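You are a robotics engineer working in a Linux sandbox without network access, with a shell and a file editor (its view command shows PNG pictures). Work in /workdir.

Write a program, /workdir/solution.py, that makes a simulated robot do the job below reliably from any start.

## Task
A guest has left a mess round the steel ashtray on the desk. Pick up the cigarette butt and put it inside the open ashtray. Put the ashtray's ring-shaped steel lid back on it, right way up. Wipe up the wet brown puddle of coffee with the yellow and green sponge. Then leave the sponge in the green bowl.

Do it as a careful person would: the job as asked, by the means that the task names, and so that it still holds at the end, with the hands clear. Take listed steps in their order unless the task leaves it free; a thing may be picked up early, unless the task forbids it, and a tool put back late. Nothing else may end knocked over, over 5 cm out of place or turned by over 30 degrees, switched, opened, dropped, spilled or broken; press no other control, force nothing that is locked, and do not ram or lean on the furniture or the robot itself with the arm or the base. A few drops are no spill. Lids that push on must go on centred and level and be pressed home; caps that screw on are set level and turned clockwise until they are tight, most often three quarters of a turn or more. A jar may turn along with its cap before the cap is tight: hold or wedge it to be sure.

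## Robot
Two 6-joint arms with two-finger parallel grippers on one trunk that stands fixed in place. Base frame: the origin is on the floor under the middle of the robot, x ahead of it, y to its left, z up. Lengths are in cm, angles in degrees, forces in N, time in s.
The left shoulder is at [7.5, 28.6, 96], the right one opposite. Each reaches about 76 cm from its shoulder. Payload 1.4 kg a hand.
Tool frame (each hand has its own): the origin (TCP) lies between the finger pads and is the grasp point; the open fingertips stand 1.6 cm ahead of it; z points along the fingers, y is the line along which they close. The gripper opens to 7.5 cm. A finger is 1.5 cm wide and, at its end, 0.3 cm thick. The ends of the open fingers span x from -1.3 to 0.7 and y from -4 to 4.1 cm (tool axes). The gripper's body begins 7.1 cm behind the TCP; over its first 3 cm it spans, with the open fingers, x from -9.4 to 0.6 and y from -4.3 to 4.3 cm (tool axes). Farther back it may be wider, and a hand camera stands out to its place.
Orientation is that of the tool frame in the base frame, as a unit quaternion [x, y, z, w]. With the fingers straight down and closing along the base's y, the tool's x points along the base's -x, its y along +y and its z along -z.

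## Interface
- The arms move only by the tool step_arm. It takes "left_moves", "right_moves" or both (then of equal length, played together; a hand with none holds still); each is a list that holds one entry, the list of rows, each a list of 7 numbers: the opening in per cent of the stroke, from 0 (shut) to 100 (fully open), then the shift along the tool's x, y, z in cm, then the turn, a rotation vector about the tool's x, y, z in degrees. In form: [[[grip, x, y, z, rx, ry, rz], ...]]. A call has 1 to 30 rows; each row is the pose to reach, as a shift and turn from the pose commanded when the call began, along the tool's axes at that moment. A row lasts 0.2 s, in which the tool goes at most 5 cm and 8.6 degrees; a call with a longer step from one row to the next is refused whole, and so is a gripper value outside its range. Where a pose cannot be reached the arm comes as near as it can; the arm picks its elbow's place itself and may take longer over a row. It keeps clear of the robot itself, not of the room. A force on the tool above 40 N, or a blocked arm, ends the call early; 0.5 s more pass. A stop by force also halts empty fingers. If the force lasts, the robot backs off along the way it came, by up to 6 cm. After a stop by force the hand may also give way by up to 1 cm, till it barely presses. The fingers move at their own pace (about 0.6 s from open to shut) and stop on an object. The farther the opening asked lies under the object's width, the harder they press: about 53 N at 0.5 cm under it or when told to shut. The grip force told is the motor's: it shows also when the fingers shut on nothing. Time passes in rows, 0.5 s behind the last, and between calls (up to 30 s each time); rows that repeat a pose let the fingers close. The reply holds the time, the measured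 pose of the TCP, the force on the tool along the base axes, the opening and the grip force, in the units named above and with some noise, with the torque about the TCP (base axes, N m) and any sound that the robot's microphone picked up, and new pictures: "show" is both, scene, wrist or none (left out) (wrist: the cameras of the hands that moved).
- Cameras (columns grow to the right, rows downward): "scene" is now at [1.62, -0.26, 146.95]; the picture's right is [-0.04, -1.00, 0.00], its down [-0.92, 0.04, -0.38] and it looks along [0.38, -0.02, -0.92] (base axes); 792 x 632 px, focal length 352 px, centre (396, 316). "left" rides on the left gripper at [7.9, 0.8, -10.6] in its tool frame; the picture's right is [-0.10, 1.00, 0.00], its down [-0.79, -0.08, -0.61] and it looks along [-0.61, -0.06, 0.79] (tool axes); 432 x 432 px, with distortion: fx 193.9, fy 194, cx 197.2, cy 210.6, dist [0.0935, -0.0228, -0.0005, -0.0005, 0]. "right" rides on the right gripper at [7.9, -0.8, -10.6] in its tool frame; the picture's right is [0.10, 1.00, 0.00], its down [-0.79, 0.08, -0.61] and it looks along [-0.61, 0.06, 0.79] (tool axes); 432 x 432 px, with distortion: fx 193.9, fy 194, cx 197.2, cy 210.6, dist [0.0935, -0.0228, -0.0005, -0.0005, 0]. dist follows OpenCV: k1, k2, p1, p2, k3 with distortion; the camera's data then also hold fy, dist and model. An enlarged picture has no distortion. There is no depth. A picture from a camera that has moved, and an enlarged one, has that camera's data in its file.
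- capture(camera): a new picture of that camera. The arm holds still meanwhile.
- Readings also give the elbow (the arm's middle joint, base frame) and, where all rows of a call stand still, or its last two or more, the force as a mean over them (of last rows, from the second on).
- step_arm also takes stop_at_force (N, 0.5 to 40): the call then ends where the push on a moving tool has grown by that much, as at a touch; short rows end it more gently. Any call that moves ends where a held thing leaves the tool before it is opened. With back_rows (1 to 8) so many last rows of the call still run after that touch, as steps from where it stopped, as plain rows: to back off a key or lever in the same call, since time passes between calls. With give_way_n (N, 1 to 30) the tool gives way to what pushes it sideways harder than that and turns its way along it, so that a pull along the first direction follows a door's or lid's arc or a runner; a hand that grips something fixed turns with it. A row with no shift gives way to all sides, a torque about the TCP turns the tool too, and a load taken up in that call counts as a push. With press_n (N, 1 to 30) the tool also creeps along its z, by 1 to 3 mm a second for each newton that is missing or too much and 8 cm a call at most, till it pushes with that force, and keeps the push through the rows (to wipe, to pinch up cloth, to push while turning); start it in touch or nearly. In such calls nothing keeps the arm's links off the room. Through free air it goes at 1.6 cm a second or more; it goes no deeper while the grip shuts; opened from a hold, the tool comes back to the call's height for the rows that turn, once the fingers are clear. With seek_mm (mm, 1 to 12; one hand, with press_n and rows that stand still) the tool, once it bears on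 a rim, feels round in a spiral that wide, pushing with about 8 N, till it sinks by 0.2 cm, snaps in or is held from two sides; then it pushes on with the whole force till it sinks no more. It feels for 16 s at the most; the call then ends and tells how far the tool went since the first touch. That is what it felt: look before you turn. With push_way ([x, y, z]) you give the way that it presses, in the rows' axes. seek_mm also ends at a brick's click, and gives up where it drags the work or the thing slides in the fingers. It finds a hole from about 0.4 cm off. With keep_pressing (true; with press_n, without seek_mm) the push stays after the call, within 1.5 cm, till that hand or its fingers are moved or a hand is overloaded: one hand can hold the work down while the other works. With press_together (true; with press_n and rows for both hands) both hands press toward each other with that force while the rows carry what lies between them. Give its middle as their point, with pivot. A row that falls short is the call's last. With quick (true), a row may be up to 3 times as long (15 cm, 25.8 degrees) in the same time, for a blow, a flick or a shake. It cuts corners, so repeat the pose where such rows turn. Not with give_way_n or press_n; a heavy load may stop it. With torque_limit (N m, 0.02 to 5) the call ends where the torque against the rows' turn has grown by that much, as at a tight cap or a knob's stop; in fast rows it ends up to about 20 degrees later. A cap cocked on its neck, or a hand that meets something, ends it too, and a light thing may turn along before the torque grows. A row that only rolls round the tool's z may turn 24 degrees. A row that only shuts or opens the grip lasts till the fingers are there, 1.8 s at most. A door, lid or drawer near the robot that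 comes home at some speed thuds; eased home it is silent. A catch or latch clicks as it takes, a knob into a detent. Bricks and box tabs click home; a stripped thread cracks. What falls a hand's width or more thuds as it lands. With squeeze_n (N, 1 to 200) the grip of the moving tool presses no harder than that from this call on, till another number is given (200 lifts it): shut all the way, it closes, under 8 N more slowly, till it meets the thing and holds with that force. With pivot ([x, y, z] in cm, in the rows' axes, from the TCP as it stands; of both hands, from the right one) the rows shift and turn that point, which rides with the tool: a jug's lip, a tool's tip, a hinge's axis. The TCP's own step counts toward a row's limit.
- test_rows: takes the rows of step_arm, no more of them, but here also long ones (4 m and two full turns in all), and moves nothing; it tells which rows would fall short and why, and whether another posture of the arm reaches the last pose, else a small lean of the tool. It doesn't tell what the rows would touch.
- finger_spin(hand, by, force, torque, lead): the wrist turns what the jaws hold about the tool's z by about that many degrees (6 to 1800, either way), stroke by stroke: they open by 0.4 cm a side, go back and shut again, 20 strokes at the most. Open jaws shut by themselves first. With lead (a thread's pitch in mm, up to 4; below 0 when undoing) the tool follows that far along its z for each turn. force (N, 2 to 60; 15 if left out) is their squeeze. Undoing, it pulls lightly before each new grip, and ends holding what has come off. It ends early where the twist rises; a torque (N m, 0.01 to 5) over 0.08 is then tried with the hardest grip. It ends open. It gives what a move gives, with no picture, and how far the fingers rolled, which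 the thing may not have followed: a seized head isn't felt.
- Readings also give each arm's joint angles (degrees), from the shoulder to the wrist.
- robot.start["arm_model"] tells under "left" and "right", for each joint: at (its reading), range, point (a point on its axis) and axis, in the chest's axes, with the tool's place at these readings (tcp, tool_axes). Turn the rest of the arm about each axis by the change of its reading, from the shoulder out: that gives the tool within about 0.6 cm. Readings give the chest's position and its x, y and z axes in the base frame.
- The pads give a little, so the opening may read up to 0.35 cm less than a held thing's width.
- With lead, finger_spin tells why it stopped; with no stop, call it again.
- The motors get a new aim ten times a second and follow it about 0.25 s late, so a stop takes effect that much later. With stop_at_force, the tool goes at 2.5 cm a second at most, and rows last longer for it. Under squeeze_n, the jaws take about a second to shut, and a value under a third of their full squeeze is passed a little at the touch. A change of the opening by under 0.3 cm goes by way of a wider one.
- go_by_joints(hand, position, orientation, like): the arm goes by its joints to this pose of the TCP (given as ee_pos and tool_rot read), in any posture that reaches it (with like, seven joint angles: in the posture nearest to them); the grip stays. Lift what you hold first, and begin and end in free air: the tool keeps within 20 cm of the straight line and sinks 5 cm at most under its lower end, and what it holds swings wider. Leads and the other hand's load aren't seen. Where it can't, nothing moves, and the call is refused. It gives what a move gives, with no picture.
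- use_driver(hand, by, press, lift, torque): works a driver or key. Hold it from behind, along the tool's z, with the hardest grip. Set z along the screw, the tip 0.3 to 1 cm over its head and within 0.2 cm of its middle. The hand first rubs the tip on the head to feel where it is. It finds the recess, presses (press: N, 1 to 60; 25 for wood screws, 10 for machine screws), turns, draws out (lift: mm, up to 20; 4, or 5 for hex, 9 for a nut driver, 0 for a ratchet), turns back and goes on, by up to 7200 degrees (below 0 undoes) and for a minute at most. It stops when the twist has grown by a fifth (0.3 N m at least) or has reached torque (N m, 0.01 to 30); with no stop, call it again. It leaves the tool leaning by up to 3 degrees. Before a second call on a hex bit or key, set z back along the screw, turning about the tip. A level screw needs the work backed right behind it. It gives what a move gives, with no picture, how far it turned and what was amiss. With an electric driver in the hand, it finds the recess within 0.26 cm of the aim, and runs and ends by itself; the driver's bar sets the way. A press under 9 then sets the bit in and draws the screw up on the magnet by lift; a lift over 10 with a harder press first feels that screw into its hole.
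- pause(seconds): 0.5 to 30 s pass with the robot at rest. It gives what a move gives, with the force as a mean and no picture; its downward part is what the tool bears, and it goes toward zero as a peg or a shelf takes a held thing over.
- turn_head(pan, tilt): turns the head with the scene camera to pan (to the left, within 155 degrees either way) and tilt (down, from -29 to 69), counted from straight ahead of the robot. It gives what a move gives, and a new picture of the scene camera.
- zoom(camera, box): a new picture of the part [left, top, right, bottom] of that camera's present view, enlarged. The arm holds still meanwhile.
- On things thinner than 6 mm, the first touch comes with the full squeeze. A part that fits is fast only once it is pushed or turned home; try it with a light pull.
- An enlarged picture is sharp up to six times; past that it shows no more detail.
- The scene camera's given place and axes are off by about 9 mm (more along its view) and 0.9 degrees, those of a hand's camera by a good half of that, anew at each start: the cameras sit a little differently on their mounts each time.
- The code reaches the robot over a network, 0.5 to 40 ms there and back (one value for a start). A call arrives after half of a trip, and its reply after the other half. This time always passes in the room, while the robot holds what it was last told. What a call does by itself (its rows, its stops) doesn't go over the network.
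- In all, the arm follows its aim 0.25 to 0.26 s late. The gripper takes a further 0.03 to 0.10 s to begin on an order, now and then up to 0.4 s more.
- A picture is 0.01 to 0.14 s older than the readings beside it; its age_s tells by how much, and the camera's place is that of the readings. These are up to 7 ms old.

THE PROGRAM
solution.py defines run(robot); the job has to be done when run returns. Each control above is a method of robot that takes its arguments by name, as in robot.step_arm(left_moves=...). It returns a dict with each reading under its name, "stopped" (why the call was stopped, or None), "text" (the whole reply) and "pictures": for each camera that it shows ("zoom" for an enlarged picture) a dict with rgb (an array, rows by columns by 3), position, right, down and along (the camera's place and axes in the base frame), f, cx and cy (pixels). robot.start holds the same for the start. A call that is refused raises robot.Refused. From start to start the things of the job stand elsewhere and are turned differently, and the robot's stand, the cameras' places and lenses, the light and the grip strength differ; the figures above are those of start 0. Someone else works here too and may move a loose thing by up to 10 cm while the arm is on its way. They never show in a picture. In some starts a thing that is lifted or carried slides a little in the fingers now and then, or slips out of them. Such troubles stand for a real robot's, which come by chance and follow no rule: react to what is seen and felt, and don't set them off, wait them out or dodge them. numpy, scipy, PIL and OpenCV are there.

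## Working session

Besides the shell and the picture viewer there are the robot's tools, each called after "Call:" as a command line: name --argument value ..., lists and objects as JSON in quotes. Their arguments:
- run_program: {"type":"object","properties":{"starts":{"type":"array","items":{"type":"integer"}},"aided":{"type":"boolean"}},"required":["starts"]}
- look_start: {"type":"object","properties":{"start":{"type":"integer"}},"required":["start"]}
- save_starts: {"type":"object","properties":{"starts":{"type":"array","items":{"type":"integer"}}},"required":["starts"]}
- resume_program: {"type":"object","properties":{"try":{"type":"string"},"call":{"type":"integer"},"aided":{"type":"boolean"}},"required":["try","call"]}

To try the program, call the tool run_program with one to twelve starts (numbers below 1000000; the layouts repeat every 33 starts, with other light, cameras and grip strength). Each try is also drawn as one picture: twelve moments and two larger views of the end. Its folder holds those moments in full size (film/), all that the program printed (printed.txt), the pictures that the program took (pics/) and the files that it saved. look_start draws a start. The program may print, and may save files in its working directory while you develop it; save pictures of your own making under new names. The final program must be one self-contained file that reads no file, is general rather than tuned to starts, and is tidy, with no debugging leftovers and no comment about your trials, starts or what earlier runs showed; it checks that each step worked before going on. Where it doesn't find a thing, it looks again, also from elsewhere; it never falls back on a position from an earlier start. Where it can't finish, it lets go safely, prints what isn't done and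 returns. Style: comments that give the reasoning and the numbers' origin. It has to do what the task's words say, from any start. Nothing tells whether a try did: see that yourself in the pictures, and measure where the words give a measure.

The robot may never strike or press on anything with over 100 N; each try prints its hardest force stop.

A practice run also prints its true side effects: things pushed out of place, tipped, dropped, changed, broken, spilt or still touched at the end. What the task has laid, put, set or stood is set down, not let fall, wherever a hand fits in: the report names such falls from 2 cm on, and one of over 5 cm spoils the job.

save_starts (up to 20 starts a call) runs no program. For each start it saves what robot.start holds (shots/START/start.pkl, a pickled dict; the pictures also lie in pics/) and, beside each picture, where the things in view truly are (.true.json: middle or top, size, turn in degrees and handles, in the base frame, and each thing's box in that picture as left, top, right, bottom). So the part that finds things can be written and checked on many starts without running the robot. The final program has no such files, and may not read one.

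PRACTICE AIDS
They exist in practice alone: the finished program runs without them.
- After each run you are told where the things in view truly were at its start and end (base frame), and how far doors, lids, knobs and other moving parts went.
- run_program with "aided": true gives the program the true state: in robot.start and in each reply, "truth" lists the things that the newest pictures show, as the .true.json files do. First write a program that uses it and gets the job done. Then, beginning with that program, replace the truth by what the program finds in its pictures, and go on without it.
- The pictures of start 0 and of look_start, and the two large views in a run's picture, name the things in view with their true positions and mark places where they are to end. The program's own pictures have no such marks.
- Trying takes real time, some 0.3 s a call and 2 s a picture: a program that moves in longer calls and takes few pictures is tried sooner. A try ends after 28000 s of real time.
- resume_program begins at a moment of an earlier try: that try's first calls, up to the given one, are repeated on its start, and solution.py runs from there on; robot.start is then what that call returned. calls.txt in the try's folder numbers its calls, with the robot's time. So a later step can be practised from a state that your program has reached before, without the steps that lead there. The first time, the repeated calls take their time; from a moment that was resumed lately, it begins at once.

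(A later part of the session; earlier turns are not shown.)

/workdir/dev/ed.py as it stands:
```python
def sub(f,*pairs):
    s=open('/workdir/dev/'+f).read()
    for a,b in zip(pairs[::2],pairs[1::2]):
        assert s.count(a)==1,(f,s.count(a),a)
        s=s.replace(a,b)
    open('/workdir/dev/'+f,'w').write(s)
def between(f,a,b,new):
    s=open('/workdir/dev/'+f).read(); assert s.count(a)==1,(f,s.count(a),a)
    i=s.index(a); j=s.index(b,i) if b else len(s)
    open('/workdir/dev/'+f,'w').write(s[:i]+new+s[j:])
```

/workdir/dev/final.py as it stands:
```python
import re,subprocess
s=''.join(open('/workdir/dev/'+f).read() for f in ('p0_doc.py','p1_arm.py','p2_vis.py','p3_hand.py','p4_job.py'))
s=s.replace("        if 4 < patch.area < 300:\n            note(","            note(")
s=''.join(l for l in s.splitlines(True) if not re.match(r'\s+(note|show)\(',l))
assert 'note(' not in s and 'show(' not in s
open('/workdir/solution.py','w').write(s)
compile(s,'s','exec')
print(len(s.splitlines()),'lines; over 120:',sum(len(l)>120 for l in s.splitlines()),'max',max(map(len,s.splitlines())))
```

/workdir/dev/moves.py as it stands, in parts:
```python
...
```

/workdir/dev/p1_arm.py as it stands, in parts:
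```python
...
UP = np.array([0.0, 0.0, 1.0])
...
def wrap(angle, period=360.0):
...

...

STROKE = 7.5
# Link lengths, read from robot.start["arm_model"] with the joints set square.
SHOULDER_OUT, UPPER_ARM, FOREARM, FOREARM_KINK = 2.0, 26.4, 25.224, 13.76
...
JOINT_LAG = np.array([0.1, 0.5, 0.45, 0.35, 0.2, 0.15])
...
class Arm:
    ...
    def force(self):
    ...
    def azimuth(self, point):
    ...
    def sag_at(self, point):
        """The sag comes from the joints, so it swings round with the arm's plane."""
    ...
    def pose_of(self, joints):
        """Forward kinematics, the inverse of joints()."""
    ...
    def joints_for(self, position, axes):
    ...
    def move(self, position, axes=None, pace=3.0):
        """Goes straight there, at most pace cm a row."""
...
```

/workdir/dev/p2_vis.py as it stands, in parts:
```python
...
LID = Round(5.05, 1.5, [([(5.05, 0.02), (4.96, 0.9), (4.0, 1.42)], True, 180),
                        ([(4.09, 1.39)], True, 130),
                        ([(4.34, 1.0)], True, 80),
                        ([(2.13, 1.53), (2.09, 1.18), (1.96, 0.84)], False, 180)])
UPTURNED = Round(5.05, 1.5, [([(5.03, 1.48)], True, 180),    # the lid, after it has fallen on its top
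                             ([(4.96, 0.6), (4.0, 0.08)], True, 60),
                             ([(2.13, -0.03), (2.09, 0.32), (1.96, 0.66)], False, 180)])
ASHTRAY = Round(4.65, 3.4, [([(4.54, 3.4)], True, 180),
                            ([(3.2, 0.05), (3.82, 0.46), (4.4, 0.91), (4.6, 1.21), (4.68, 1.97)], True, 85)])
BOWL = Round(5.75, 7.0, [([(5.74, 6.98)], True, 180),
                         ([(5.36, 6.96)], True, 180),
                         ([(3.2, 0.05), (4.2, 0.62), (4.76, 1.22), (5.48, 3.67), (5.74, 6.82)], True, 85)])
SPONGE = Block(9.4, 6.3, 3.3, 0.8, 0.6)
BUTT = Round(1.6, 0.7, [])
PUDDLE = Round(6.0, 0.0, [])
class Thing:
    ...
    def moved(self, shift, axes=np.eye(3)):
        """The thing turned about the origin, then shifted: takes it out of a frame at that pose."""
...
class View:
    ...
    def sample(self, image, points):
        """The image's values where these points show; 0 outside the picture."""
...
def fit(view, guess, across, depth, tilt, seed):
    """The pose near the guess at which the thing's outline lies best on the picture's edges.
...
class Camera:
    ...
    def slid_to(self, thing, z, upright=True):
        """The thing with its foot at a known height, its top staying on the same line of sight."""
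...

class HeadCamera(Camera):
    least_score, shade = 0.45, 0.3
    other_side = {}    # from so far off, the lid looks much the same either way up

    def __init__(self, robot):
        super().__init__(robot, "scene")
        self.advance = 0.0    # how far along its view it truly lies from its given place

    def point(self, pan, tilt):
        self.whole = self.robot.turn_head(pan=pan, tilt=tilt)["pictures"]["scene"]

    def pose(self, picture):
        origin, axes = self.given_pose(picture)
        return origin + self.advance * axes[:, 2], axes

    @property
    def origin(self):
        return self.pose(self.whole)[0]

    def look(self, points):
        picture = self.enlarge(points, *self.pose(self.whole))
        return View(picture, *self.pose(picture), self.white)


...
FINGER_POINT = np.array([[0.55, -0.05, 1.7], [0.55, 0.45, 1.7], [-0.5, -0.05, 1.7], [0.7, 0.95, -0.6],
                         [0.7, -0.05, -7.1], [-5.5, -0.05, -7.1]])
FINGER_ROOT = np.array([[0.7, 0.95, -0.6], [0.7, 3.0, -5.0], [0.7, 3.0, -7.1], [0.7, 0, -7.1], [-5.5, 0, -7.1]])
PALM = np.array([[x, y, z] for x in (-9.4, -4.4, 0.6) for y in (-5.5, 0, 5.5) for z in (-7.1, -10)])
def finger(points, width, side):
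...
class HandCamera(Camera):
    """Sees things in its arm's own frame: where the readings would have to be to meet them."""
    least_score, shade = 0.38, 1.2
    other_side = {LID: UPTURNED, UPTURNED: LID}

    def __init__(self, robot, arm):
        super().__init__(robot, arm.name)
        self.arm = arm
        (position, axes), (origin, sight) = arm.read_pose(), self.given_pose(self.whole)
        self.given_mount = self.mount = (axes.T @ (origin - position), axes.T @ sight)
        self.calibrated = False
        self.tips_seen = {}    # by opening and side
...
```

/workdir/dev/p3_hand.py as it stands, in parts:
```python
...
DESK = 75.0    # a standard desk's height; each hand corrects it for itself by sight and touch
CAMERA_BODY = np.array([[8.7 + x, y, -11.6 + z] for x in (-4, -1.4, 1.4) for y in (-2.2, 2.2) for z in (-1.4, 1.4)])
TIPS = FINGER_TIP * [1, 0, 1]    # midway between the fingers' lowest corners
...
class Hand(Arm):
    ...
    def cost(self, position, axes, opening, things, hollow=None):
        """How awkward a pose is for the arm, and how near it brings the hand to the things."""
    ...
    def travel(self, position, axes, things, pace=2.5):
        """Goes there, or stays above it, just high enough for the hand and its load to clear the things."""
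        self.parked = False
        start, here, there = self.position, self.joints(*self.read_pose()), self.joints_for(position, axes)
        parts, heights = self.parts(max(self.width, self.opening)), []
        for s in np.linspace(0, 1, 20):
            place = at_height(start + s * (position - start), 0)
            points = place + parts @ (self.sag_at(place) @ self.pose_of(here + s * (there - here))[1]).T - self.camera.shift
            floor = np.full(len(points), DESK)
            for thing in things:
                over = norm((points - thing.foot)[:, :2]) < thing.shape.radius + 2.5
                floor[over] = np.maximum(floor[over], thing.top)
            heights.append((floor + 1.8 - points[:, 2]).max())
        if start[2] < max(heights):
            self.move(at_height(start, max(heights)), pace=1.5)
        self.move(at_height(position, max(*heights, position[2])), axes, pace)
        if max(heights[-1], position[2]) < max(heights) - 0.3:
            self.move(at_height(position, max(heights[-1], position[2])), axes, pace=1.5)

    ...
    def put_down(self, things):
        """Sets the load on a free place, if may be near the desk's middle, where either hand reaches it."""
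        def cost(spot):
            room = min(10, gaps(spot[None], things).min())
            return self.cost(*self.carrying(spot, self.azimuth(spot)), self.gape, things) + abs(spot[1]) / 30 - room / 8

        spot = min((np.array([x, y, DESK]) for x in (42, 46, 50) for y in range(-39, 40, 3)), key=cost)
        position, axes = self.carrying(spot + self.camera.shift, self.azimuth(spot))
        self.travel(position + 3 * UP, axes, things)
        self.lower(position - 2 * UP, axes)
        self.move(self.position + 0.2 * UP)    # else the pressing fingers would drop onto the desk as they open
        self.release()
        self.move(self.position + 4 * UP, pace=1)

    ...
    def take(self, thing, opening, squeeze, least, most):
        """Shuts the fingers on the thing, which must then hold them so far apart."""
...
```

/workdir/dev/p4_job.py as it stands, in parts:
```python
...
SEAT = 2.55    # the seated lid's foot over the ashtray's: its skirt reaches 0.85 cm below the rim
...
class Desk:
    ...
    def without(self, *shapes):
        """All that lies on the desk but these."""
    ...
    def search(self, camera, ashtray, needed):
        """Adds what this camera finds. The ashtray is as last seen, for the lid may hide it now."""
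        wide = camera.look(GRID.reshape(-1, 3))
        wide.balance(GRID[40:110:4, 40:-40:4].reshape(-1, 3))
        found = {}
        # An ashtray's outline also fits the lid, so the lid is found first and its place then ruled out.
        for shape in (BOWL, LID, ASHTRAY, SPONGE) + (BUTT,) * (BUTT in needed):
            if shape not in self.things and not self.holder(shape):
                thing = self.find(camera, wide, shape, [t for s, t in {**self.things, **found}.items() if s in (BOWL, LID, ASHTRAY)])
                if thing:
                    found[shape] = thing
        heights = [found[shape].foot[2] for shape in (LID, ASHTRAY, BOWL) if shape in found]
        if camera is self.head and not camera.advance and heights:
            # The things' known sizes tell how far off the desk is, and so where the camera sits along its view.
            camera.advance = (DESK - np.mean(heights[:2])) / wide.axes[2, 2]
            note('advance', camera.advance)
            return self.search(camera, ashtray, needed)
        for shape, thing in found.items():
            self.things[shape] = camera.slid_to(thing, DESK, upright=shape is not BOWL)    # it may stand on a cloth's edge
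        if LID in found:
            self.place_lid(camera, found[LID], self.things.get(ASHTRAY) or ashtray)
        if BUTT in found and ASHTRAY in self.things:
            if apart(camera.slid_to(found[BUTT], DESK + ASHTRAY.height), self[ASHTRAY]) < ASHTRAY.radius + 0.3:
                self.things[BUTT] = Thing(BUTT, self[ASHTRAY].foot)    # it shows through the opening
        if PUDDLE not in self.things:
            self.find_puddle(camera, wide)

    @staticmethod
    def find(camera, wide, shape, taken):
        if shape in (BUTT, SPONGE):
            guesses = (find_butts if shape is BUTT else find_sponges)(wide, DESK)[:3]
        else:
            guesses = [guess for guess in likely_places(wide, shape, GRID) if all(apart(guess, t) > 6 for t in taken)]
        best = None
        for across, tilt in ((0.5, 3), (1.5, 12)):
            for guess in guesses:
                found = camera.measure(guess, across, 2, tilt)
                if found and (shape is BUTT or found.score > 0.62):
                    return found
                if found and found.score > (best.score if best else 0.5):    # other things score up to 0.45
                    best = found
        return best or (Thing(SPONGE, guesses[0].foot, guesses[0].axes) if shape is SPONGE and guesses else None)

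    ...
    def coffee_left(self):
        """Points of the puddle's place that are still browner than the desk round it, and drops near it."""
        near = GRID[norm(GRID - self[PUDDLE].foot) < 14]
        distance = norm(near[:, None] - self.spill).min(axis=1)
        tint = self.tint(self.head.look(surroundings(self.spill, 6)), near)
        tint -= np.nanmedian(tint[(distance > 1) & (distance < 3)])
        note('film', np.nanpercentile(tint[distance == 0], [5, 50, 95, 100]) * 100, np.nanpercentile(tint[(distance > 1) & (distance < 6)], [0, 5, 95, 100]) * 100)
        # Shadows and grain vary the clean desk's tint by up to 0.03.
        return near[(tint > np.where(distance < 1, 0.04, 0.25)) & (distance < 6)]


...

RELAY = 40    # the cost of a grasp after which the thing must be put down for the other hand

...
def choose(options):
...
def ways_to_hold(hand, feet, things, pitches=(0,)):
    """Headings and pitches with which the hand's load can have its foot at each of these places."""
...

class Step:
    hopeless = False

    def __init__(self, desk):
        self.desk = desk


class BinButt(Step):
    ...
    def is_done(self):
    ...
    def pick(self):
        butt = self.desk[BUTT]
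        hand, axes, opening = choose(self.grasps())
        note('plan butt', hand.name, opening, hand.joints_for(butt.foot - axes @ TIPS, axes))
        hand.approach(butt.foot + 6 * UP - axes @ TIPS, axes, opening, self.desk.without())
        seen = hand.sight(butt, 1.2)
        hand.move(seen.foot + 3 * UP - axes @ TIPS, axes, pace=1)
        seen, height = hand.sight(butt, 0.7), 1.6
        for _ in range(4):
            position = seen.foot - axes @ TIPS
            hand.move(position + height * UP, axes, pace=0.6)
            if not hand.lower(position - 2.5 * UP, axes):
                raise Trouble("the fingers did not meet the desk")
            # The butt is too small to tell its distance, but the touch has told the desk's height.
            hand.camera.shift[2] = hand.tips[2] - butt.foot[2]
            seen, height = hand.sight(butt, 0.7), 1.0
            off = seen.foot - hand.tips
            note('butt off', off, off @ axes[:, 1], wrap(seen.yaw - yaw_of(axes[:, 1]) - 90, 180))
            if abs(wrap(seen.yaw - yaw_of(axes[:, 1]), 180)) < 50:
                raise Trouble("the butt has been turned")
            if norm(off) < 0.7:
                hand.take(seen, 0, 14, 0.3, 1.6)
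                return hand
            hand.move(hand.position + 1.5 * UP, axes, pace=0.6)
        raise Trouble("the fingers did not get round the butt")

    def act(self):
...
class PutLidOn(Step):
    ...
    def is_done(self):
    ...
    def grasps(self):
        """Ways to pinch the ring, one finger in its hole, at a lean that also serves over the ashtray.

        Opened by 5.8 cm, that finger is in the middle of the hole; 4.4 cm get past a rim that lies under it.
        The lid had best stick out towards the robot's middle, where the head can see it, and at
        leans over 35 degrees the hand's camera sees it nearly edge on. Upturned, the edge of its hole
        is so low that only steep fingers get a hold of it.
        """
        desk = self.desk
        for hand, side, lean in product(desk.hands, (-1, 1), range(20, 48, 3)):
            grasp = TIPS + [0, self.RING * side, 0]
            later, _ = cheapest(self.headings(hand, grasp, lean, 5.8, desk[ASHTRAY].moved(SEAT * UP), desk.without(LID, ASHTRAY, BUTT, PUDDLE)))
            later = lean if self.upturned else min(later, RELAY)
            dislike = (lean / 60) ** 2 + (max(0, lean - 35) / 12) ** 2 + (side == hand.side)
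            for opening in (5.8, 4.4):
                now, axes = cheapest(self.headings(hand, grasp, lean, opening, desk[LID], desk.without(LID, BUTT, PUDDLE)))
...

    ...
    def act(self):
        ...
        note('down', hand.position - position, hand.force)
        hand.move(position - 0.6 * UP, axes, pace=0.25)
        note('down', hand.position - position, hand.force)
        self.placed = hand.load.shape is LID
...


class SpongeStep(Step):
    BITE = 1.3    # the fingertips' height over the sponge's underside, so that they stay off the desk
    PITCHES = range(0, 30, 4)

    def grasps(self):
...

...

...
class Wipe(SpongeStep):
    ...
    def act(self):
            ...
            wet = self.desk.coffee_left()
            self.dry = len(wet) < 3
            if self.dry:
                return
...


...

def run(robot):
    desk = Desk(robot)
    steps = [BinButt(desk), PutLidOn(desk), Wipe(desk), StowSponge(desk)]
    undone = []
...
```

Call:
run_program --starts '[117,118,132,133]' --aided true

```text
start 117: the program ran to its end; ended at 466 s after 308 calls; force stops 0; side effects: none; picture: runs/032_start117/film.png
truly, at the start (base frame, cm): cigarette butt middle [42.5, -30.7, 75.4], turned -38.0 degrees; corner ashtray middle [54.7, -18.6, 76.7], turned -173.0 degrees; corner ashtray lid middle [38.9, -16.0, 75.7], turned 11.0 degrees; sponge middle [38.2, 17.2, 76.6]; slop bowl middle [63.4, 17.7, 78.6], turned -161.0 degrees
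truly, at the end (base frame, cm): cigarette butt middle [55.2, -18.3, 75.8], turned 6.0 degrees; corner ashtray middle [54.7, -18.6, 76.7], turned -173.0 degrees; corner ashtray lid middle [54.8, -18.6, 78.3], turned -3.0 degrees; sponge middle [63.4, 17.6, 80.6]; slop bowl middle [63.4, 17.7, 78.6], turned -161.0 degrees; yellow flask middle [8.7, -60.7, 82.8], turned 180.0 degrees
truly, parts that move: middle desk drawer slides from 0 (shut) to 290 (open) mm: 0 at the start, 0 to 0 on the way, 0 at the end; right desk drawer slides from 0 (shut) to 290 (open) mm: 0 at the start, 0 to 0 on the way, 0 at the end; left desk drawer slides from 0 (shut) to 290 (open) mm: 0 at the start, 0 to 0 on the way, 0 at the end; kettle switch turns from 0 (shut) to 14 (open) degrees: 0 at the start, 0 to 0 on the way, 0 at the end; surface cleaner bottle trigger turns from 0 (shut) to 20 (open) degrees: -0 at the start, -0 to -0 on the way, -0 at the end

start 118: the program ran to its end; ended at 447 s after 312 calls; force stops 0; side effects: none; picture: runs/032_start118/film.png
truly, at the start (base frame, cm): cigarette butt middle [34.5, -17.0, 75.4], turned -28.0 degrees; corner ashtray middle [56.0, -9.5, 76.7], turned -65.0 degrees; corner ashtray lid middle [35.9, -3.6, 75.7], turned -139.0 degrees; sponge middle [38.7, 20.3, 76.6]; slop bowl middle [63.4, 25.2, 78.5], turned 0.0 degrees; flask cap middle [3.7, -50.7, 92.6], turned -180.0 degrees; yellow flask middle [3.7, -50.7, 82.8], turned -180.0 degrees; lid middle [-2.4, -60.9, 84.0], turned -130.0 degrees; crumpled tissue middle [1.4, -58.4, 73.9], its own corners [[-0.3, -54.6, 76.3], [3.9, -54.4, 73.8], [4.9, -60.7, 75.7], [1.1, -61.8, 77.2]], 55% lying open; talc bottle middle [-2.4, -60.9, 78.3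], turned -130.0 degrees; black case lid middle [-3.8, -65.9, 80.8], turned to -0.0 degrees (shut 0.0, open 120.0); middle desk drawer middle [48.0, 8.5, 63.8], slid to 0.0 (shut 0.0, open 29.0); right desk drawer middle [48.4, -31.2, 64.1], slid to 0.0 (shut 0.0, open 29.0)
truly, at the end (base frame, cm): cigarette butt middle [56.8, -9.3, 75.8], turned 18.0 degrees; corner ashtray middle [56.0, -9.5, 76.7], turned -65.0 degrees; corner ashtray lid middle [56.1, -9.4, 78.3], turned -152.0 degrees; sponge middle [63.4, 25.2, 80.5]; slop bowl middle [63.4, 25.2, 78.5], turned 0.0 degrees; yellow flask middle [3.7, -50.7, 82.8], turned -180.0 degrees; lid middle [-2.4, -60.9, 84.0], turned -130.0 degrees; crumpled tissue middle [1.4, -58.4, 73.9], its own corners [[-0.3, -54.6, 76.3], [3.9, -54.4, 73.8], [4.9, -60.7, 75.7], [1.1, -61.8, 77.2]], 55% lying open; talc bottle middle [-2.4, -60.9, 78.3], turned -130.0 degrees; right desk drawer middle [48.4, -31.2, 64.1], slid to 0.0 (shut 0.0, open 29.0)
truly, parts that move: black case lid turns from 0 (shut) to 120 (open) degrees: -0 at the start, -0 to -0 on the way, -0 at the end; middle desk drawer slides from 0 (shut) to 290 (open) mm: 0 at the start, 0 to 0 on the way, 0 at the end; right desk drawer slides from 0 (shut) to 290 (open) mm: 0 at the start, 0 to 0 on the way, 0 at the end; socket switch turns from -7 (shut) to 7 (open) degrees: -7 at the start, -7 to -7 on the way, -7 at the end; left desk drawer slides from 0 (shut) to 290 (open) mm: 0 at the start, 0 to 0 on the way, 0 at the end; surface cleaner bottle trigger turns from 0 (shut) to 20 (open) degrees: -0 at the start, -0 to -0 on the way, -0 at the end

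start 132: the program ran to its end; ended at 480 s after 322 calls; force stops 0; side effects: none; picture: runs/032_start132/film.png
truly, at the start (base frame, cm): cigarette butt middle [47.0, -25.9, 75.4], turned 108.0 degrees; corner ashtray middle [53.6, -15.8, 76.7], turned 149.0 degrees; corner ashtray lid middle [37.9, -5.3, 75.7], turned 171.0 degrees; sponge middle [37.5, 20.9, 76.6]; slop bowl middle [53.7, 19.2, 78.5], turned 179.0 degrees; flask cap middle [3.7, -55.7, 92.6], turned 180.0 degrees; yellow flask middle [3.7, -55.7, 82.8], turned 180.0 degrees; lid middle [-2.4, -65.9, 84.0], turned -130.0 degrees; crumpled tissue middle [1.4, -63.4, 73.9], its own corners [[-0.3, -59.6, 76.3], [3.9, -59.4, 73.8], [4.9, -65.7, 75.7], [1.1, -66.8, 77.2]], 55% lying open; talc bottle middle [-2.4, -65.9, 78.3], turned -130.0 degrees; middle desk drawer middle [48.0, 3.5, 63.8], slid to 0.0 (shut 0.0, open 29.0); black case lid middle [-3.8, -70.9, 80.8], turned to -0.0 degrees (shut 0.0, open 120.0); right desk drawer middle [48.4, -36.2, 64.1], slid to 0.0 (shut 0.0, open 29.0)
truly, at the end (base frame, cm): cigarette butt middle [52.9, -15.7, 75.8], turned -163.0 degrees; corner ashtray middle [53.6, -15.6, 76.7], turned 150.0 degrees; corner ashtray lid middle [53.6, -15.6, 78.3], turned 164.0 degrees; sponge middle [53.7, 19.2, 80.3]; slop bowl middle [53.7, 19.2, 78.5], turned 179.0 degrees; yellow flask middle [3.7, -55.7, 82.8], turned 180.0 degrees; crumpled tissue middle [1.4, -63.4, 73.9], its own corners [[-0.3, -59.6, 76.3], [3.9, -59.4, 73.8], [4.9, -65.7, 75.7], [1.1, -66.8, 77.2]], 55% lying open; right desk drawer middle [48.4, -36.2, 64.1], slid to 0.0 (shut 0.0, open 29.0); talc bottle middle [-2.4, -65.9, 78.3], turned -130.0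 degrees
truly, parts that move: middle desk drawer slides from 0 (shut) to 290 (open) mm: 0 at the start, 0 to 0 on the way, 0 at the end; black case lid turns from 0 (shut) to 120 (open) degrees: -0 at the start, -0 to -0 on the way, -0 at the end; right desk drawer slides from 0 (shut) to 290 (open) mm: 0 at the start, 0 to 0 on the way, 0 at the end; socket switch turns from -7 (shut) to 7 (open) degrees: -7 at the start, -7 to -7 on the way, -7 at the end; left desk drawer slides from 0 (shut) to 290 (open) mm: 0 at the start, 0 to 0 on the way, 0 at the end; kettle switch turns from 0 (shut) to 14 (open) degrees: 0 at the start, 0 to 0 on the way, 0 at the end; surface cleaner bottle trigger turns from 0 (shut) to 20 (open) degrees: -0 at the start, -0 to -0 on the way, -0 at the end

start 133: the program ran to its end; ended at 426 s after 291 calls; force stops 0; side effects: none; picture: runs/032_start133/film.png
truly, at the start (base frame, cm): cigarette butt middle [35.5, -19.9, 75.4], turned -174.0 degrees; corner ashtray middle [48.1, -20.4, 76.7], turned 90.0 degrees; corner ashtray lid middle [35.0, -6.3, 75.7], turned -25.0 degrees; sponge middle [33.8, 12.6, 76.6]; slop bowl middle [60.9, 18.7, 78.7], turned -25.0 degrees; middle desk drawer middle [48.0, -1.5, 63.8], slid to 0.0 (shut 0.0, open 29.0)
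truly, at the end (base frame, cm): cigarette butt middle [49.7, -21.3, 75.8], turned -176.0 degrees; corner ashtray middle [49.4, -20.7, 76.7], turned 86.0 degrees; corner ashtray lid middle [49.5, -20.7, 78.3], turned -53.0 degrees; sponge middle [60.9, 18.4, 80.9]; slop bowl middle [60.9, 18.7, 78.7], turned -25.0 degrees; yellow flask middle [3.7, -60.7, 82.8], turned 180.0 degrees; right desk drawer middle [48.4, -41.2, 64.1], slid to 0.0 (shut 0.0, open 29.0)
truly, parts that move: middle desk drawer slides from 0 (shut) to 290 (open) mm: 0 at the start, 0 to 0 on the way, 0 at the end; right desk drawer slides from 0 (shut) to 290 (open) mm: 0 at the start, 0 to 0 on the way, 0 at the end; left desk drawer slides from 0 (shut) to 290 (open) mm: 0 at the start, 0 to 0 on the way, 0 at the end; kettle switch turns from 0 (shut) to 14 (open) degrees: 0 at the start, 0 to 0 on the way, 0 at the end; surface cleaner bottle trigger turns from 0 (shut) to 20 (open) degrees: -0 at the start, -0 to -0 on the way, -0 at the end
```

```bash
cd /workdir/dev; for s in 117 118 132 133; do echo == $s; grep -E 'FAULT|TROUBLE|PRINT|Error| film' ../runs/032_start$s/notes.txt | cut -c1-80; done; python3 moves.py 032_start133; python3 moves.py 032_start133 0 330 | grep -v ' lid ' | cut -c15-70 | awk '{print}' | grep -E 'butt|ashtray' | head -12
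```

```text
== 117
19 FAULT hand search right [ 43.37 -28.75  75.  ]
41 FAULT drop [ 47.28 -26.11  81.35]
43 TROUBLE the held thing slipped out
102 FAULT relay
102 TROUBLE no pose of the hand will do
186 FAULT drop [42.6   8.34 80.13]
188 TROUBLE the held thing slipped out
252 film [-0.52  0.1   0.57  0.78] [-1.69 -1.02  1.02  1.46]
253 FAULT drop [47.89 37.88 80.3 ]
255 TROUBLE the held thing slipped out
== 118
19 FAULT hand search right [ 34.11 -18.07  75.  ]
41 FAULT drop [ 43.93 -12.87  79.48]
43 TROUBLE the held thing slipped out
56 TROUBLE a thing seems to have been moved
118 FAULT relay
118 TROUBLE no pose of the hand will do
215 FAULT drop [41.46 13.68 80.16]
247 film [-0.95 -0.17  1.12  1.57] [-2.29 -1.47  1.26  2.  ]
256 FAULT drop [54.31 31.27 86.68]
258 TROUBLE the held thing slipped out
== 132
19 FAULT hand search right [ 46.91 -25.93  75.  ]
42 FAULT drop [ 51.06 -22.35  81.86]
44 TROUBLE the held thing slipped out
95 TROUBLE a thing is no longer where it was seen
118 FAULT relay
118 TROUBLE no pose of the hand will do
200 FAULT drop [41.31 12.19 80.06]
202 TROUBLE the held thing slipped out
266 film [-0.9  -0.02  1.41  1.66] [-3.27 -2.23  1.61  3.1 ]
267 FAULT drop [47.91 38.13 80.53]
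269 TROUBLE the held thing slipped out
== 133
19 FAULT hand search right [ 35.06 -20.52  75.  ]
41 FAULT drop [ 42.21 -19.78  82.03]
43 TROUBLE the held thing slipped out
107 FAULT relay
107 TROUBLE no pose of the hand will do
193 FAULT drop [37.9   5.36 80.05]
229 film [-0.72  0.14  0.92  1.33] [-1.34 -0.92  1.65  2.2 ]
236 FAULT drop [53.45 28.42 86.67]
238 TROUBLE the held thing slipped out
  032_start133 68->69 ashtray [ 48.4 -20.3  76.7] [ 48.9 -20.3  76.7] 0 [21.1 40.3 98. ] [ 41.8 -20.2  76.4]
  032_start133 81->82 ashtray [ 48.9 -20.3  76.7] [ 49.3 -20.7  76.8] 1 [21.1 40.4 98. ] [ 49.8 -21.1  77.1]
 39->40 butt [ 35.5 -20.1  75.4] [ 35.4 -20.1  80.4] 0 [
 40->41 butt [ 35.4 -20.1  80.4] [ 41.8 -19.5  80.9] 6 [
 41->42 butt [ 41.8 -19.5  80.9] [ 41.8 -19.5  75.4] 0 [
 68->69 butt [ 41.8 -19.5  75.4] [ 41.8 -20.   75.4] 2 [
 68->69 ashtray [ 48.4 -20.3  76.7] [ 48.9 -20.3  76.7] 
 69->70 butt [ 41.8 -20.   75.4] [ 41.7 -20.   80.8] 1 [
 70->71 butt [ 41.7 -20.   80.8] [ 47.7 -20.3  82.3] 3 [
 72->73 butt [ 47.7 -20.3  82.3] [ 49.1 -20.2  80.1] 10 
 74->75 butt [ 49.1 -20.2  80.1] [ 49.3 -20.9  76.9] 10 
 76->77 butt [ 49.3 -20.9  76.8] [ 49.3 -20.9  76.5] 10 
 78->79 butt [ 49.3 -20.9  76.3] [ 49.3 -21.   76. ] 10 
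 81->82 butt [ 49.3 -21.   76. ] [ 49.6 -21.3  75.8] 1 [
```

```bash
cd /workdir/dev; mkdir -p old4; cp p[1-4]*.py old4/; python3 final.py; awk 'length>120{print FILENAME": "FNR": "$0}' p1_arm.py p2_vis.py p3_hand.py p4_job.py | grep -v 'note('; python3 - <<'E'
import ast,re,collections
s=open('/workdir/solution.py').read(); t=ast.parse(s)
words=collections.Counter(re.findall(r'[A-Za-z_]\w*',re.sub(r'#.*','',s)))
for n in ast.walk(t):
    if isinstance(n,(ast.FunctionDef,ast.ClassDef)) and words[n.name]<2: print('unused',n.name)
    if isinstance(n,ast.FunctionDef):
        st={x.id for x in ast.walk(n) if isinstance(x,ast.Name) and isinstance(x.ctx,ast.Store)}|{a.arg for a in n.args.args}
        ld={x.id for x in ast.walk(n) if isinstance(x,ast.Name) and isinstance(x.ctx,ast.Load)}
        if st-ld-{'_','self'}: print(n.name,st-ld-{'_','self'})
for n in t.body:
    if isinstance(n,(ast.Assign,ast.Import,ast.ImportFrom)):
        for x in ast.walk(n):
            nm=x.id if isinstance(x,ast.Name) and isinstance(x.ctx,ast.Store) else (x.asname or x.name) if isinstance(x,ast.alias) else None
            if nm and words[nm]<2: print('unused',nm)
at=collections.Counter((x.attr,type(x.ctx).__name__) for x in ast.walk(t) if isinstance(x,ast.Attribute))
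print([a for a,c in at if c=='Store' and (a,'Load') not in at])
E
```

```text
1479 lines; over 120: 21 max 144
p1_arm.py: 225:         lead = np.clip(self.joints_for(position, axes) - self.joints_for(position + 3 * UP, axes), -JOINT_LAG, JOINT_LAG)
p1_arm.py: 231:             if self.force[2] > force + 4 or (self.force[2] > force and heights[-3:][0] - heights[-1] < 0.75 * step and len(heights) > 2):
p2_vis.py: 351:         best = max((fit(view, guess, across, depth, tilt, seed) for seed in range(1 + (across > 1))), key=lambda t: t.score)
p2_vis.py: 355:             best = max(best, other, key=lambda t: t.score - 0.06 * (t.shape is UPTURNED))    # fewer edges fit more easily
p2_vis.py: 430:             for part in [finger(p, self.arm.width, side) for p in (FINGER_POINT, FINGER_ROOT) for side in (-1, 1)] + [PALM]:
p3_hand.py: 70:             points = place + parts @ (self.sag_at(place) @ self.pose_of(here + s * (there - here))[1]).T - self.camera.shift
p3_hand.py: 87:         return sorted((np.array([x, self.side * y, DESK]) for y in (38, 45, 31, 24, 17) for x in (49, 55)), key=room, reverse=True)
p4_job.py: 80:                 thing = self.find(camera, wide, shape, [t for s, t in {**self.things, **found}.items() if s in (BOWL, LID, ASHTRAY)])
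p4_job.py: 90:             self.things[shape] = camera.slid_to(thing, DESK, upright=shape is not BOWL)    # it may stand on a cloth's edge
p4_job.py: 146:         return np.where(view.sample(1 - view.hidden, points), view.sample(cv2.GaussianBlur(warm + yellow, (0, 0), 4), points), np.nan)
p4_job.py: 206:                 yield cost + hand.strain(floor + 6 * UP - axes @ TIPS, axes) + (aside / 60) ** 2 + (lean / 60) ** 2, axes
p4_job.py: 213:             for askew, flip, lean, opening in product((-24, -12, 0, 12, 24), (0, 180), range(0, 45, 5), (3.2, 2.2, 1.5)):
p4_job.py: 218:                 dislike = (askew / 25) ** 2 + (lean / 30) ** 2 + (wrap(yaw - hand.azimuth(butt.foot)) / 200) ** 2 - opening / 2
p4_job.py: 293:             later, _ = cheapest(self.headings(hand, grasp, lean, 5.8, desk[ASHTRAY].moved(SEAT * UP), desk.without(LID, ASHTRAY, BUTT, PUDDLE)))
p4_job.py: 297:                 now, axes = cheapest(self.headings(hand, grasp, lean, opening, desk[LID], desk.without(LID, BUTT, PUDDLE)))
p4_job.py: 397:         hand.camera.shift[2] = (hand.camera.shift[2] + height) / 2    # this look and that at the lid are equally sure of it
p4_job.py: 436:                 now = hand.cost(desk[SPONGE].foot + self.BITE * UP - axes @ TIPS, axes, STROKE, desk.without(SPONGE, PUDDLE))
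p4_job.py: 493:                 inside = [([SPONGE.length / 2, SPONGE.width / 2] - abs(spots - np.clip(spots, *lane))[:, :2]).min(axis=1) for lane in lanes]
p4_job.py: 494:                 missed = np.exp(-np.maximum(inside, 0) ** 2 / 3)    # the outermost centimetre of the sponge takes up little
p4_job.py: 526:         for margin in (2, 1.3, 0.6, 0, -0.5, -1, -1, -1.5):    # at last it may brush a thing that stands at the coffee's edge
p4_job.py: 549:         yaw, pitch = choose(ways_to_hold(hand, [bowl.crown + 4 * UP, bowl.crown - 4 * UP], self.desk.without(BOWL), self.PITCHES))
unused __getitem__
[]
```

```bash
cd /workdir/dev; python3 - <<'E'
from ed import sub
sub('p1_arm.py',
'''        lead = np.clip(self.joints_for(position, axes) - self.joints_for(position + 3 * UP, axes), -JOINT_LAG, JOINT_LAG)
''','''        downward = self.joints_for(position, axes) - self.joints_for(position + 3 * UP, axes)
        lead = np.clip(downward, -JOINT_LAG, JOINT_LAG)
''',
'''            if self.force[2] > force + 4 or (self.force[2] > force and heights[-3:][0] - heights[-1] < 0.75 * step and len(heights) > 2):
''','''            stalled = len(heights) > 2 and heights[-3] - heights[-1] < 0.75 * step
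            if self.force[2] > (force if stalled else force + 4):
''',
'''STROKE = 7.5
''','''STROKE = 7.5    # the gripper's full opening
''')
sub('p2_vis.py',
'''        best = max((fit(view, guess, across, depth, tilt, seed) for seed in range(1 + (across > 1))), key=lambda t: t.score)
''','''        fits = [fit(view, guess, across, depth, tilt, seed) for seed in range(2 if across > 1 else 1)]
        best = max(fits, key=lambda t: t.score)
''',
'''            best = max(best, other, key=lambda t: t.score - 0.06 * (t.shape is UPTURNED))    # fewer edges fit more easily
''','''            # The underside has fewer edges and so fits more easily: it must win by a margin.
            best = max(best, other, key=lambda t: t.score - 0.06 * (t.shape is UPTURNED))
''',
'''            for part in [finger(p, self.arm.width, side) for p in (FINGER_POINT, FINGER_ROOT) for side in (-1, 1)] + [PALM]:
''','''            fingers = [finger(part, self.arm.width, side) for part in (FINGER_POINT, FINGER_ROOT) for side in (-1, 1)]
            for part in fingers + [PALM]:
''',
'''class HeadCamera(Camera):
    least_score, shade = 0.45, 0.3
''','''class HeadCamera(Camera):
    """Sees the whole desk; its frame is the one in which the things are kept."""
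    least_score, shade = 0.45, 0.3
''',
'''    least_score, shade = 0.38, 1.2
''','''    least_score, shade = 0.38, 1.2    # the hand shadows what it looks at
''')
sub('p3_hand.py',
'''            points = place + parts @ (self.sag_at(place) @ self.pose_of(here + s * (there - here))[1]).T - self.camera.shift
''','''            frame = self.sag_at(place) @ self.pose_of(here + s * (there - here))[1]
            points = place + parts @ frame.T - self.camera.shift
''',
'''        return sorted((np.array([x, self.side * y, DESK]) for y in (38, 45, 31, 24, 17) for x in (49, 55)), key=room, reverse=True)
''','''        spots = [np.array([x, self.side * y, DESK]) for y in (38, 45, 31, 24, 17) for x in (49, 55)]    # in easy reach
        return sorted(spots, key=room, reverse=True)
''',
'''        """Sets the load on a free place, if may be near the desk's middle, where either hand reaches it."""''',
'''        """Sets the load on a free place, best near the desk's middle, where either hand reaches it."""''',
'''        """Goes there, or stays above it, just high enough for the hand and its load to clear the things."""
''','''        """Goes there, or stays above it, just high enough for the hand and its load to clear the things.

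        The room kept, 2.5 cm aside and 1.8 cm above, covers the soft arm's sway and sag.
        """
''')
sub('p4_job.py',
'''                thing = self.find(camera, wide, shape, [t for s, t in {**self.things, **found}.items() if s in (BOWL, LID, ASHTRAY)])
''','''                taken = [t for s, t in {**self.things, **found}.items() if s in (BOWL, LID, ASHTRAY)]
                thing = self.find(camera, wide, shape, taken)
''',
'''        for shape, thing in found.items():
            self.things[shape] = camera.slid_to(thing, DESK, upright=shape is not BOWL)    # it may stand on a cloth's edge
''','''        for shape, thing in found.items():    # the bowl keeps its tilt, as it may stand on a cloth's edge
            self.things[shape] = camera.slid_to(thing, DESK, upright=shape is not BOWL)
''',
'''        return np.where(view.sample(1 - view.hidden, points), view.sample(cv2.GaussianBlur(warm + yellow, (0, 0), 4), points), np.nan)
''','''        tint = view.sample(cv2.GaussianBlur(warm + yellow, (0, 0), 4), points)
        return np.where(view.sample(1 - view.hidden, points), tint, np.nan)
''',
'''                yield cost + hand.strain(floor + 6 * UP - axes @ TIPS, axes) + (aside / 60) ** 2 + (lean / 60) ** 2, axes
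''','''                cost += hand.strain(floor + 6 * UP - axes @ TIPS, axes)
                yield cost + (aside / 60) ** 2 + (lean / 60) ** 2, axes
''',
'''product((-24, -12, 0, 12, 24), (0, 180), range(0, 45, 5), (3.2, 2.2, 1.5)):''','''product(range(-24, 25, 12), (0, 180), range(0, 45, 5), (3.2, 2.2, 1.5)):''',
'''                dislike = (askew / 25) ** 2 + (lean / 30) ** 2 + (wrap(yaw - hand.azimuth(butt.foot)) / 200) ** 2 - opening / 2
''','''                aside = wrap(yaw - hand.azimuth(butt.foot))
                dislike = (askew / 25) ** 2 + (lean / 30) ** 2 + (aside / 200) ** 2 - opening / 2
''',
'''        desk = self.desk
        for hand, side, lean in product(desk.hands, (-1, 1), range(20, 48, 3)):
''','''        desk = self.desk
        seated = desk[ASHTRAY].moved(SEAT * UP)
        round_lid, round_ashtray = desk.without(LID, BUTT, PUDDLE), desk.without(LID, ASHTRAY, BUTT, PUDDLE)
        for hand, side, lean in product(desk.hands, (-1, 1), range(20, 48, 3)):
''',
'''5.8, desk[ASHTRAY].moved(SEAT * UP), desk.without(LID, ASHTRAY, BUTT, PUDDLE)))''','''5.8, seated, round_ashtray))''',
'''opening, desk[LID], desk.without(LID, BUTT, PUDDLE)))''','''opening, desk[LID], round_lid))''',
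'''        hand.camera.shift[2] = (hand.camera.shift[2] + height) / 2    # this look and that at the lid are equally sure of it
''','''        # This look and the earlier one at the lid tell the height equally well.
        hand.camera.shift[2] = (hand.camera.shift[2] + height) / 2
''',
'''        desk = self.desk

        def strain(foot, pitch):''','''        desk, things = self.desk, self.desk.without(SPONGE, PUDDLE)

        def strain(foot, pitch):''',
'''axes, STROKE, desk.without(SPONGE, PUDDLE))''','''axes, STROKE, things)''',
'''                inside = [([SPONGE.length / 2, SPONGE.width / 2] - abs(spots - np.clip(spots, *lane))[:, :2]).min(axis=1) for lane in lanes]
                missed = np.exp(-np.maximum(inside, 0) ** 2 / 3)    # the outermost centimetre of the sponge takes up little
''','''                off_lane = np.array([abs(spots - np.clip(spots, *lane))[:, :2] for lane in lanes])
                inside = ([SPONGE.length / 2, SPONGE.width / 2] - off_lane).min(axis=2)
                missed = np.exp(-np.maximum(inside, 0) ** 2 / 3)    # the sponge's outermost centimetre takes up little
''',
'''        for margin in (2, 1.3, 0.6, 0, -0.5, -1, -1, -1.5):    # at last it may brush a thing that stands at the coffee's edge
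''','''        # While coffee is left the margin shrinks, so that at last a thing at its edge is brushed a little aside.
        for margin in (2, 1.3, 0.6, 0, -0.5, -1, -1, -1.5):
''',
'''        yaw, pitch = choose(ways_to_hold(hand, [bowl.crown + 4 * UP, bowl.crown - 4 * UP], self.desk.without(BOWL), self.PITCHES))
''','''        feet = [bowl.crown + 4 * UP, bowl.crown - 4 * UP]
        yaw, pitch = choose(ways_to_hold(hand, feet, self.desk.without(BOWL), self.PITCHES))
''',
'''class Step:
    hopeless = False
''','''class Step:
    """A part of the job: needs lists the things to find for it, act() does it, is_done() checks it."""
    hopeless = False    # whether another go would do more harm than good
''',
'''    PITCHES = range(0, 30, 4)
''','''    PITCHES = range(0, 30, 4)    # pitching the hand up lets it reach farther
''',
'''    def find(camera, wide, shape, taken):
''','''    def find(camera, wide, shape, taken):
        """Guesses from the wide picture, checked in close-ups: first as level, then as tipped."""
''',
'''def run(robot):
    desk''','''def run(robot):
    """Takes the steps in their order. One that cannot be done is told, and the rest still leave the desk tidier."""
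    desk''')
E
python3 final.py; grep -nE -i 'trial|start [0-9]|run [0-9]|earlier run|debug|TODO|truth|open\(' ../solution.py; grep -n '#' ../solution.py | sed 's/^[0-9]*:.*# /# /' | cut -c1-130 | head -80
```

```text
1503 lines; over 120: 0 max 120
463:            trials = poses[:, None] + step * random.normal(size=(keep, 2400 // keep, 6)) @ scale.T
464:            trials[:, 0] = poses
465:            marks = scores(trials.reshape(-1, 6)).reshape(keep, -1)
466:            poses = trials[np.arange(keep), marks.argmax(axis=1)]
# ---------------------------------------------------------------- the arms
# the gripper's full opening
# Link lengths, read from robot.start["arm_model"] with the joints set square.
# Joint friction leaves each joint behind its command by at least about this (degrees).
# Joint errors under these move the fingers by less than 0.5 mm and are left alone.
# a straighter arm misreads its forces, so it falls short instead
# a row's limits
# A soft thing that gives way is taken for lost; the rest of the path is still good.
# ---------------------------------------------------------------- the things' shapes
# Measured in enlarged pictures: (radius, height above the foot) in cm.
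# the lid, after it has fallen on its top
# ---------------------------------------------------------------- pictures
# Steps are scaled so that each moves the outline by about the blur, whichever way it goes.
# Colours as (log red/green, log green/blue) against the desk: the butt's filter (0.35, 0.7) and as
# bright as the desk, coffee (0.5, 0.8) and half as bright, the sponge's green (-0.6, 0.4) and yellow
# (0.1, 0.8), the bowl (-0.2, 0.05). The limits below lie about halfway between them.
# in the coffee, it stands out by being brighter
# The filter is 2 cm of the 3.2, so the middle lies a little towards the white end.
# where it sees a thing, less where the head's camera does
# A wide search may end on a reflection, so it is made twice.
# The underside has fewer edges and so fits more easily: it must win by a margin.
# from so far off, the lid looks much the same either way up
# how far along its view it truly lies from its given place
# In the tool's frame, with y counted outward from the pad: the point of a finger that shows as
# its tip to the hand's camera, and bodies that enclose the finger's point and its root.
# the hand shadows what it looks at
# by opening and side
# The last 0.5 cm of a finger cover about 0.2 square cm; more or less is something behind it.
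# two fix its place, a third checks them
# A tip is seen to about 0.002 rad; the mount is off by about 0.5 cm and 0.5 degrees.
# ---------------------------------------------------------------- a hand at work
# a standard desk's height; each hand corrects it for itself by sight and touch
# midway between the fingers' lowest corners
# the held thing, in the tool's frame
# the opening with which the fingers went round it
# a shift of the camera's that has been seen only once
# in easy reach
# else the pressing fingers would drop onto the desk as they open
# The shift changes by up to 2 cm across the desk. More means that the thing has been moved,
# unless it comes out the same after the head has looked anew.
# ---------------------------------------------------------------- the desk
# The part of the desk that the arms reach, in steps of about a pixel of the head's picture.
# the seated lid's foot over the ashtray's: its skirt reaches 0.85 cm below the rim
# degrees; a lid that has caught on the rim stands at 6 or more
# by shape
# points of the puddle as it was before any wiping
# whether the hands have done nothing since the last survey
# most of a shift is the head camera's error, which the hands share
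# An ashtray's outline also fits the lid, so the lid is found first and its place then ruled out.
# The things' known sizes tell how far off the desk is, and so where the camera sits along its view.
# the bowl keeps its tilt, as it may stand on a cloth's edge
# it shows through the opening
# other things score up to 0.45
# Tipped away from the ashtray by over 15 degrees, it reaches the desk; else it has caught on the rim.
# Shadows and grain vary the clean desk's tint by up to 0.03.
# ---------------------------------------------------------------- the steps
# the cost of a grasp after which the thing must be put down for the other hand
# whether another go would do more harm than good
# a finger would come down in or on another thing
# The butt is too small to tell its distance, but the touch has told the desk's height.
# the radius midway across the ring, which is 3.1 cm wide
# ample for its weight; the ring tapers, so a harder grip flings it farther if it slips
# the gap over the rim while centring: thrice the error of its measured height
# whether a hand has just seen it lie on its top
# whether a hand that saw it right way up has set it on the ashtray
# the skirt is 0.9 cm high
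# Headings of 30 degrees in the lid's plane keep both wrists within their ranges.
# it has hidden the ashtray, which therefore needs a fresh look first
# This look and the earlier one at the lid tell the height equally well.
# the lid has about 0.3 cm of play on the rim
# the fingertips' height over the sponge's underside, so that they stay off the desk
# pitching the hand up lets it reach farther
# squeezed so far, it holds with 8 N
# in a tight place, a stroke may have room on one side only
# the sponge's outermost centimetre takes up little
# the soft arm then presses with about 4 N
# Drag leaves the sponge behind its command, and pressing pushes it outward,
# so each stroke makes up for what the last one missed.
# the first round leaves a film too faint to rely on seeing
# While coffee is left the margin shrinks, so that at last a thing at its edge is brushed a little aside.
```

```bash
cd /workdir/dev; sed -i 's/\btrials\b/variants/g' p2_vis.py; python3 - <<'E'
from ed import sub
sub('p4_job.py',
'''RELAY = 40    #''','''# Poses are chosen by cost. Each term is scaled so that 1 weighs like passing a thing at only 1 cm.
RELAY = 40    #''',
'''                hand.take(seen, 0, 14, 0.3, 1.6)
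''','''                hand.take(seen, 0, 14, 0.3, 1.6)    # a light pinch; it is 0.8 cm thick
''',
'''        hand.move(position - 0.6 * UP, axes, pace=0.25)
''','''        hand.move(position - 0.6 * UP, axes, pace=0.25)    # presses it home with a few newtons
''',
'''        return near[(tint >''','''        return near[(tint >''',
'''            self.dry = len(wet) < 3
''','''            self.dry = len(wet) < 3    # a point or two of the grid are grain
''')
sub('p3_hand.py',
'''CAMERA_BODY = ''','''# The camera's housing and bracket round its given place, in the tool's frame.
CAMERA_BODY = ''')
E
python3 final.py; ls ../start0/pics; grep -o '"[a-z_ ]*":' ../shots/0/pics/000_scene.true.json | sort | uniq -c
```

```text
1505 lines; over 120: 0 max 120
000_left.json
000_left.png
000_right.json
000_right.png
000_scene.json
000_scene.png
      3 "axis":
     13 "box":
     13 "centre":
      2 "corners":
      8 "foot_top_z":
      2 "handles":
      1 "lies_open":
      3 "moves":
     13 "name":
      3 "now":
      1 "own_corners":
      1 "pivot":
      3 "shut_open":
      8 "size":
      1 "things":
      8 "tilt":
      1 "time_s":
      2 "top_z":
      8 "yaw":
```

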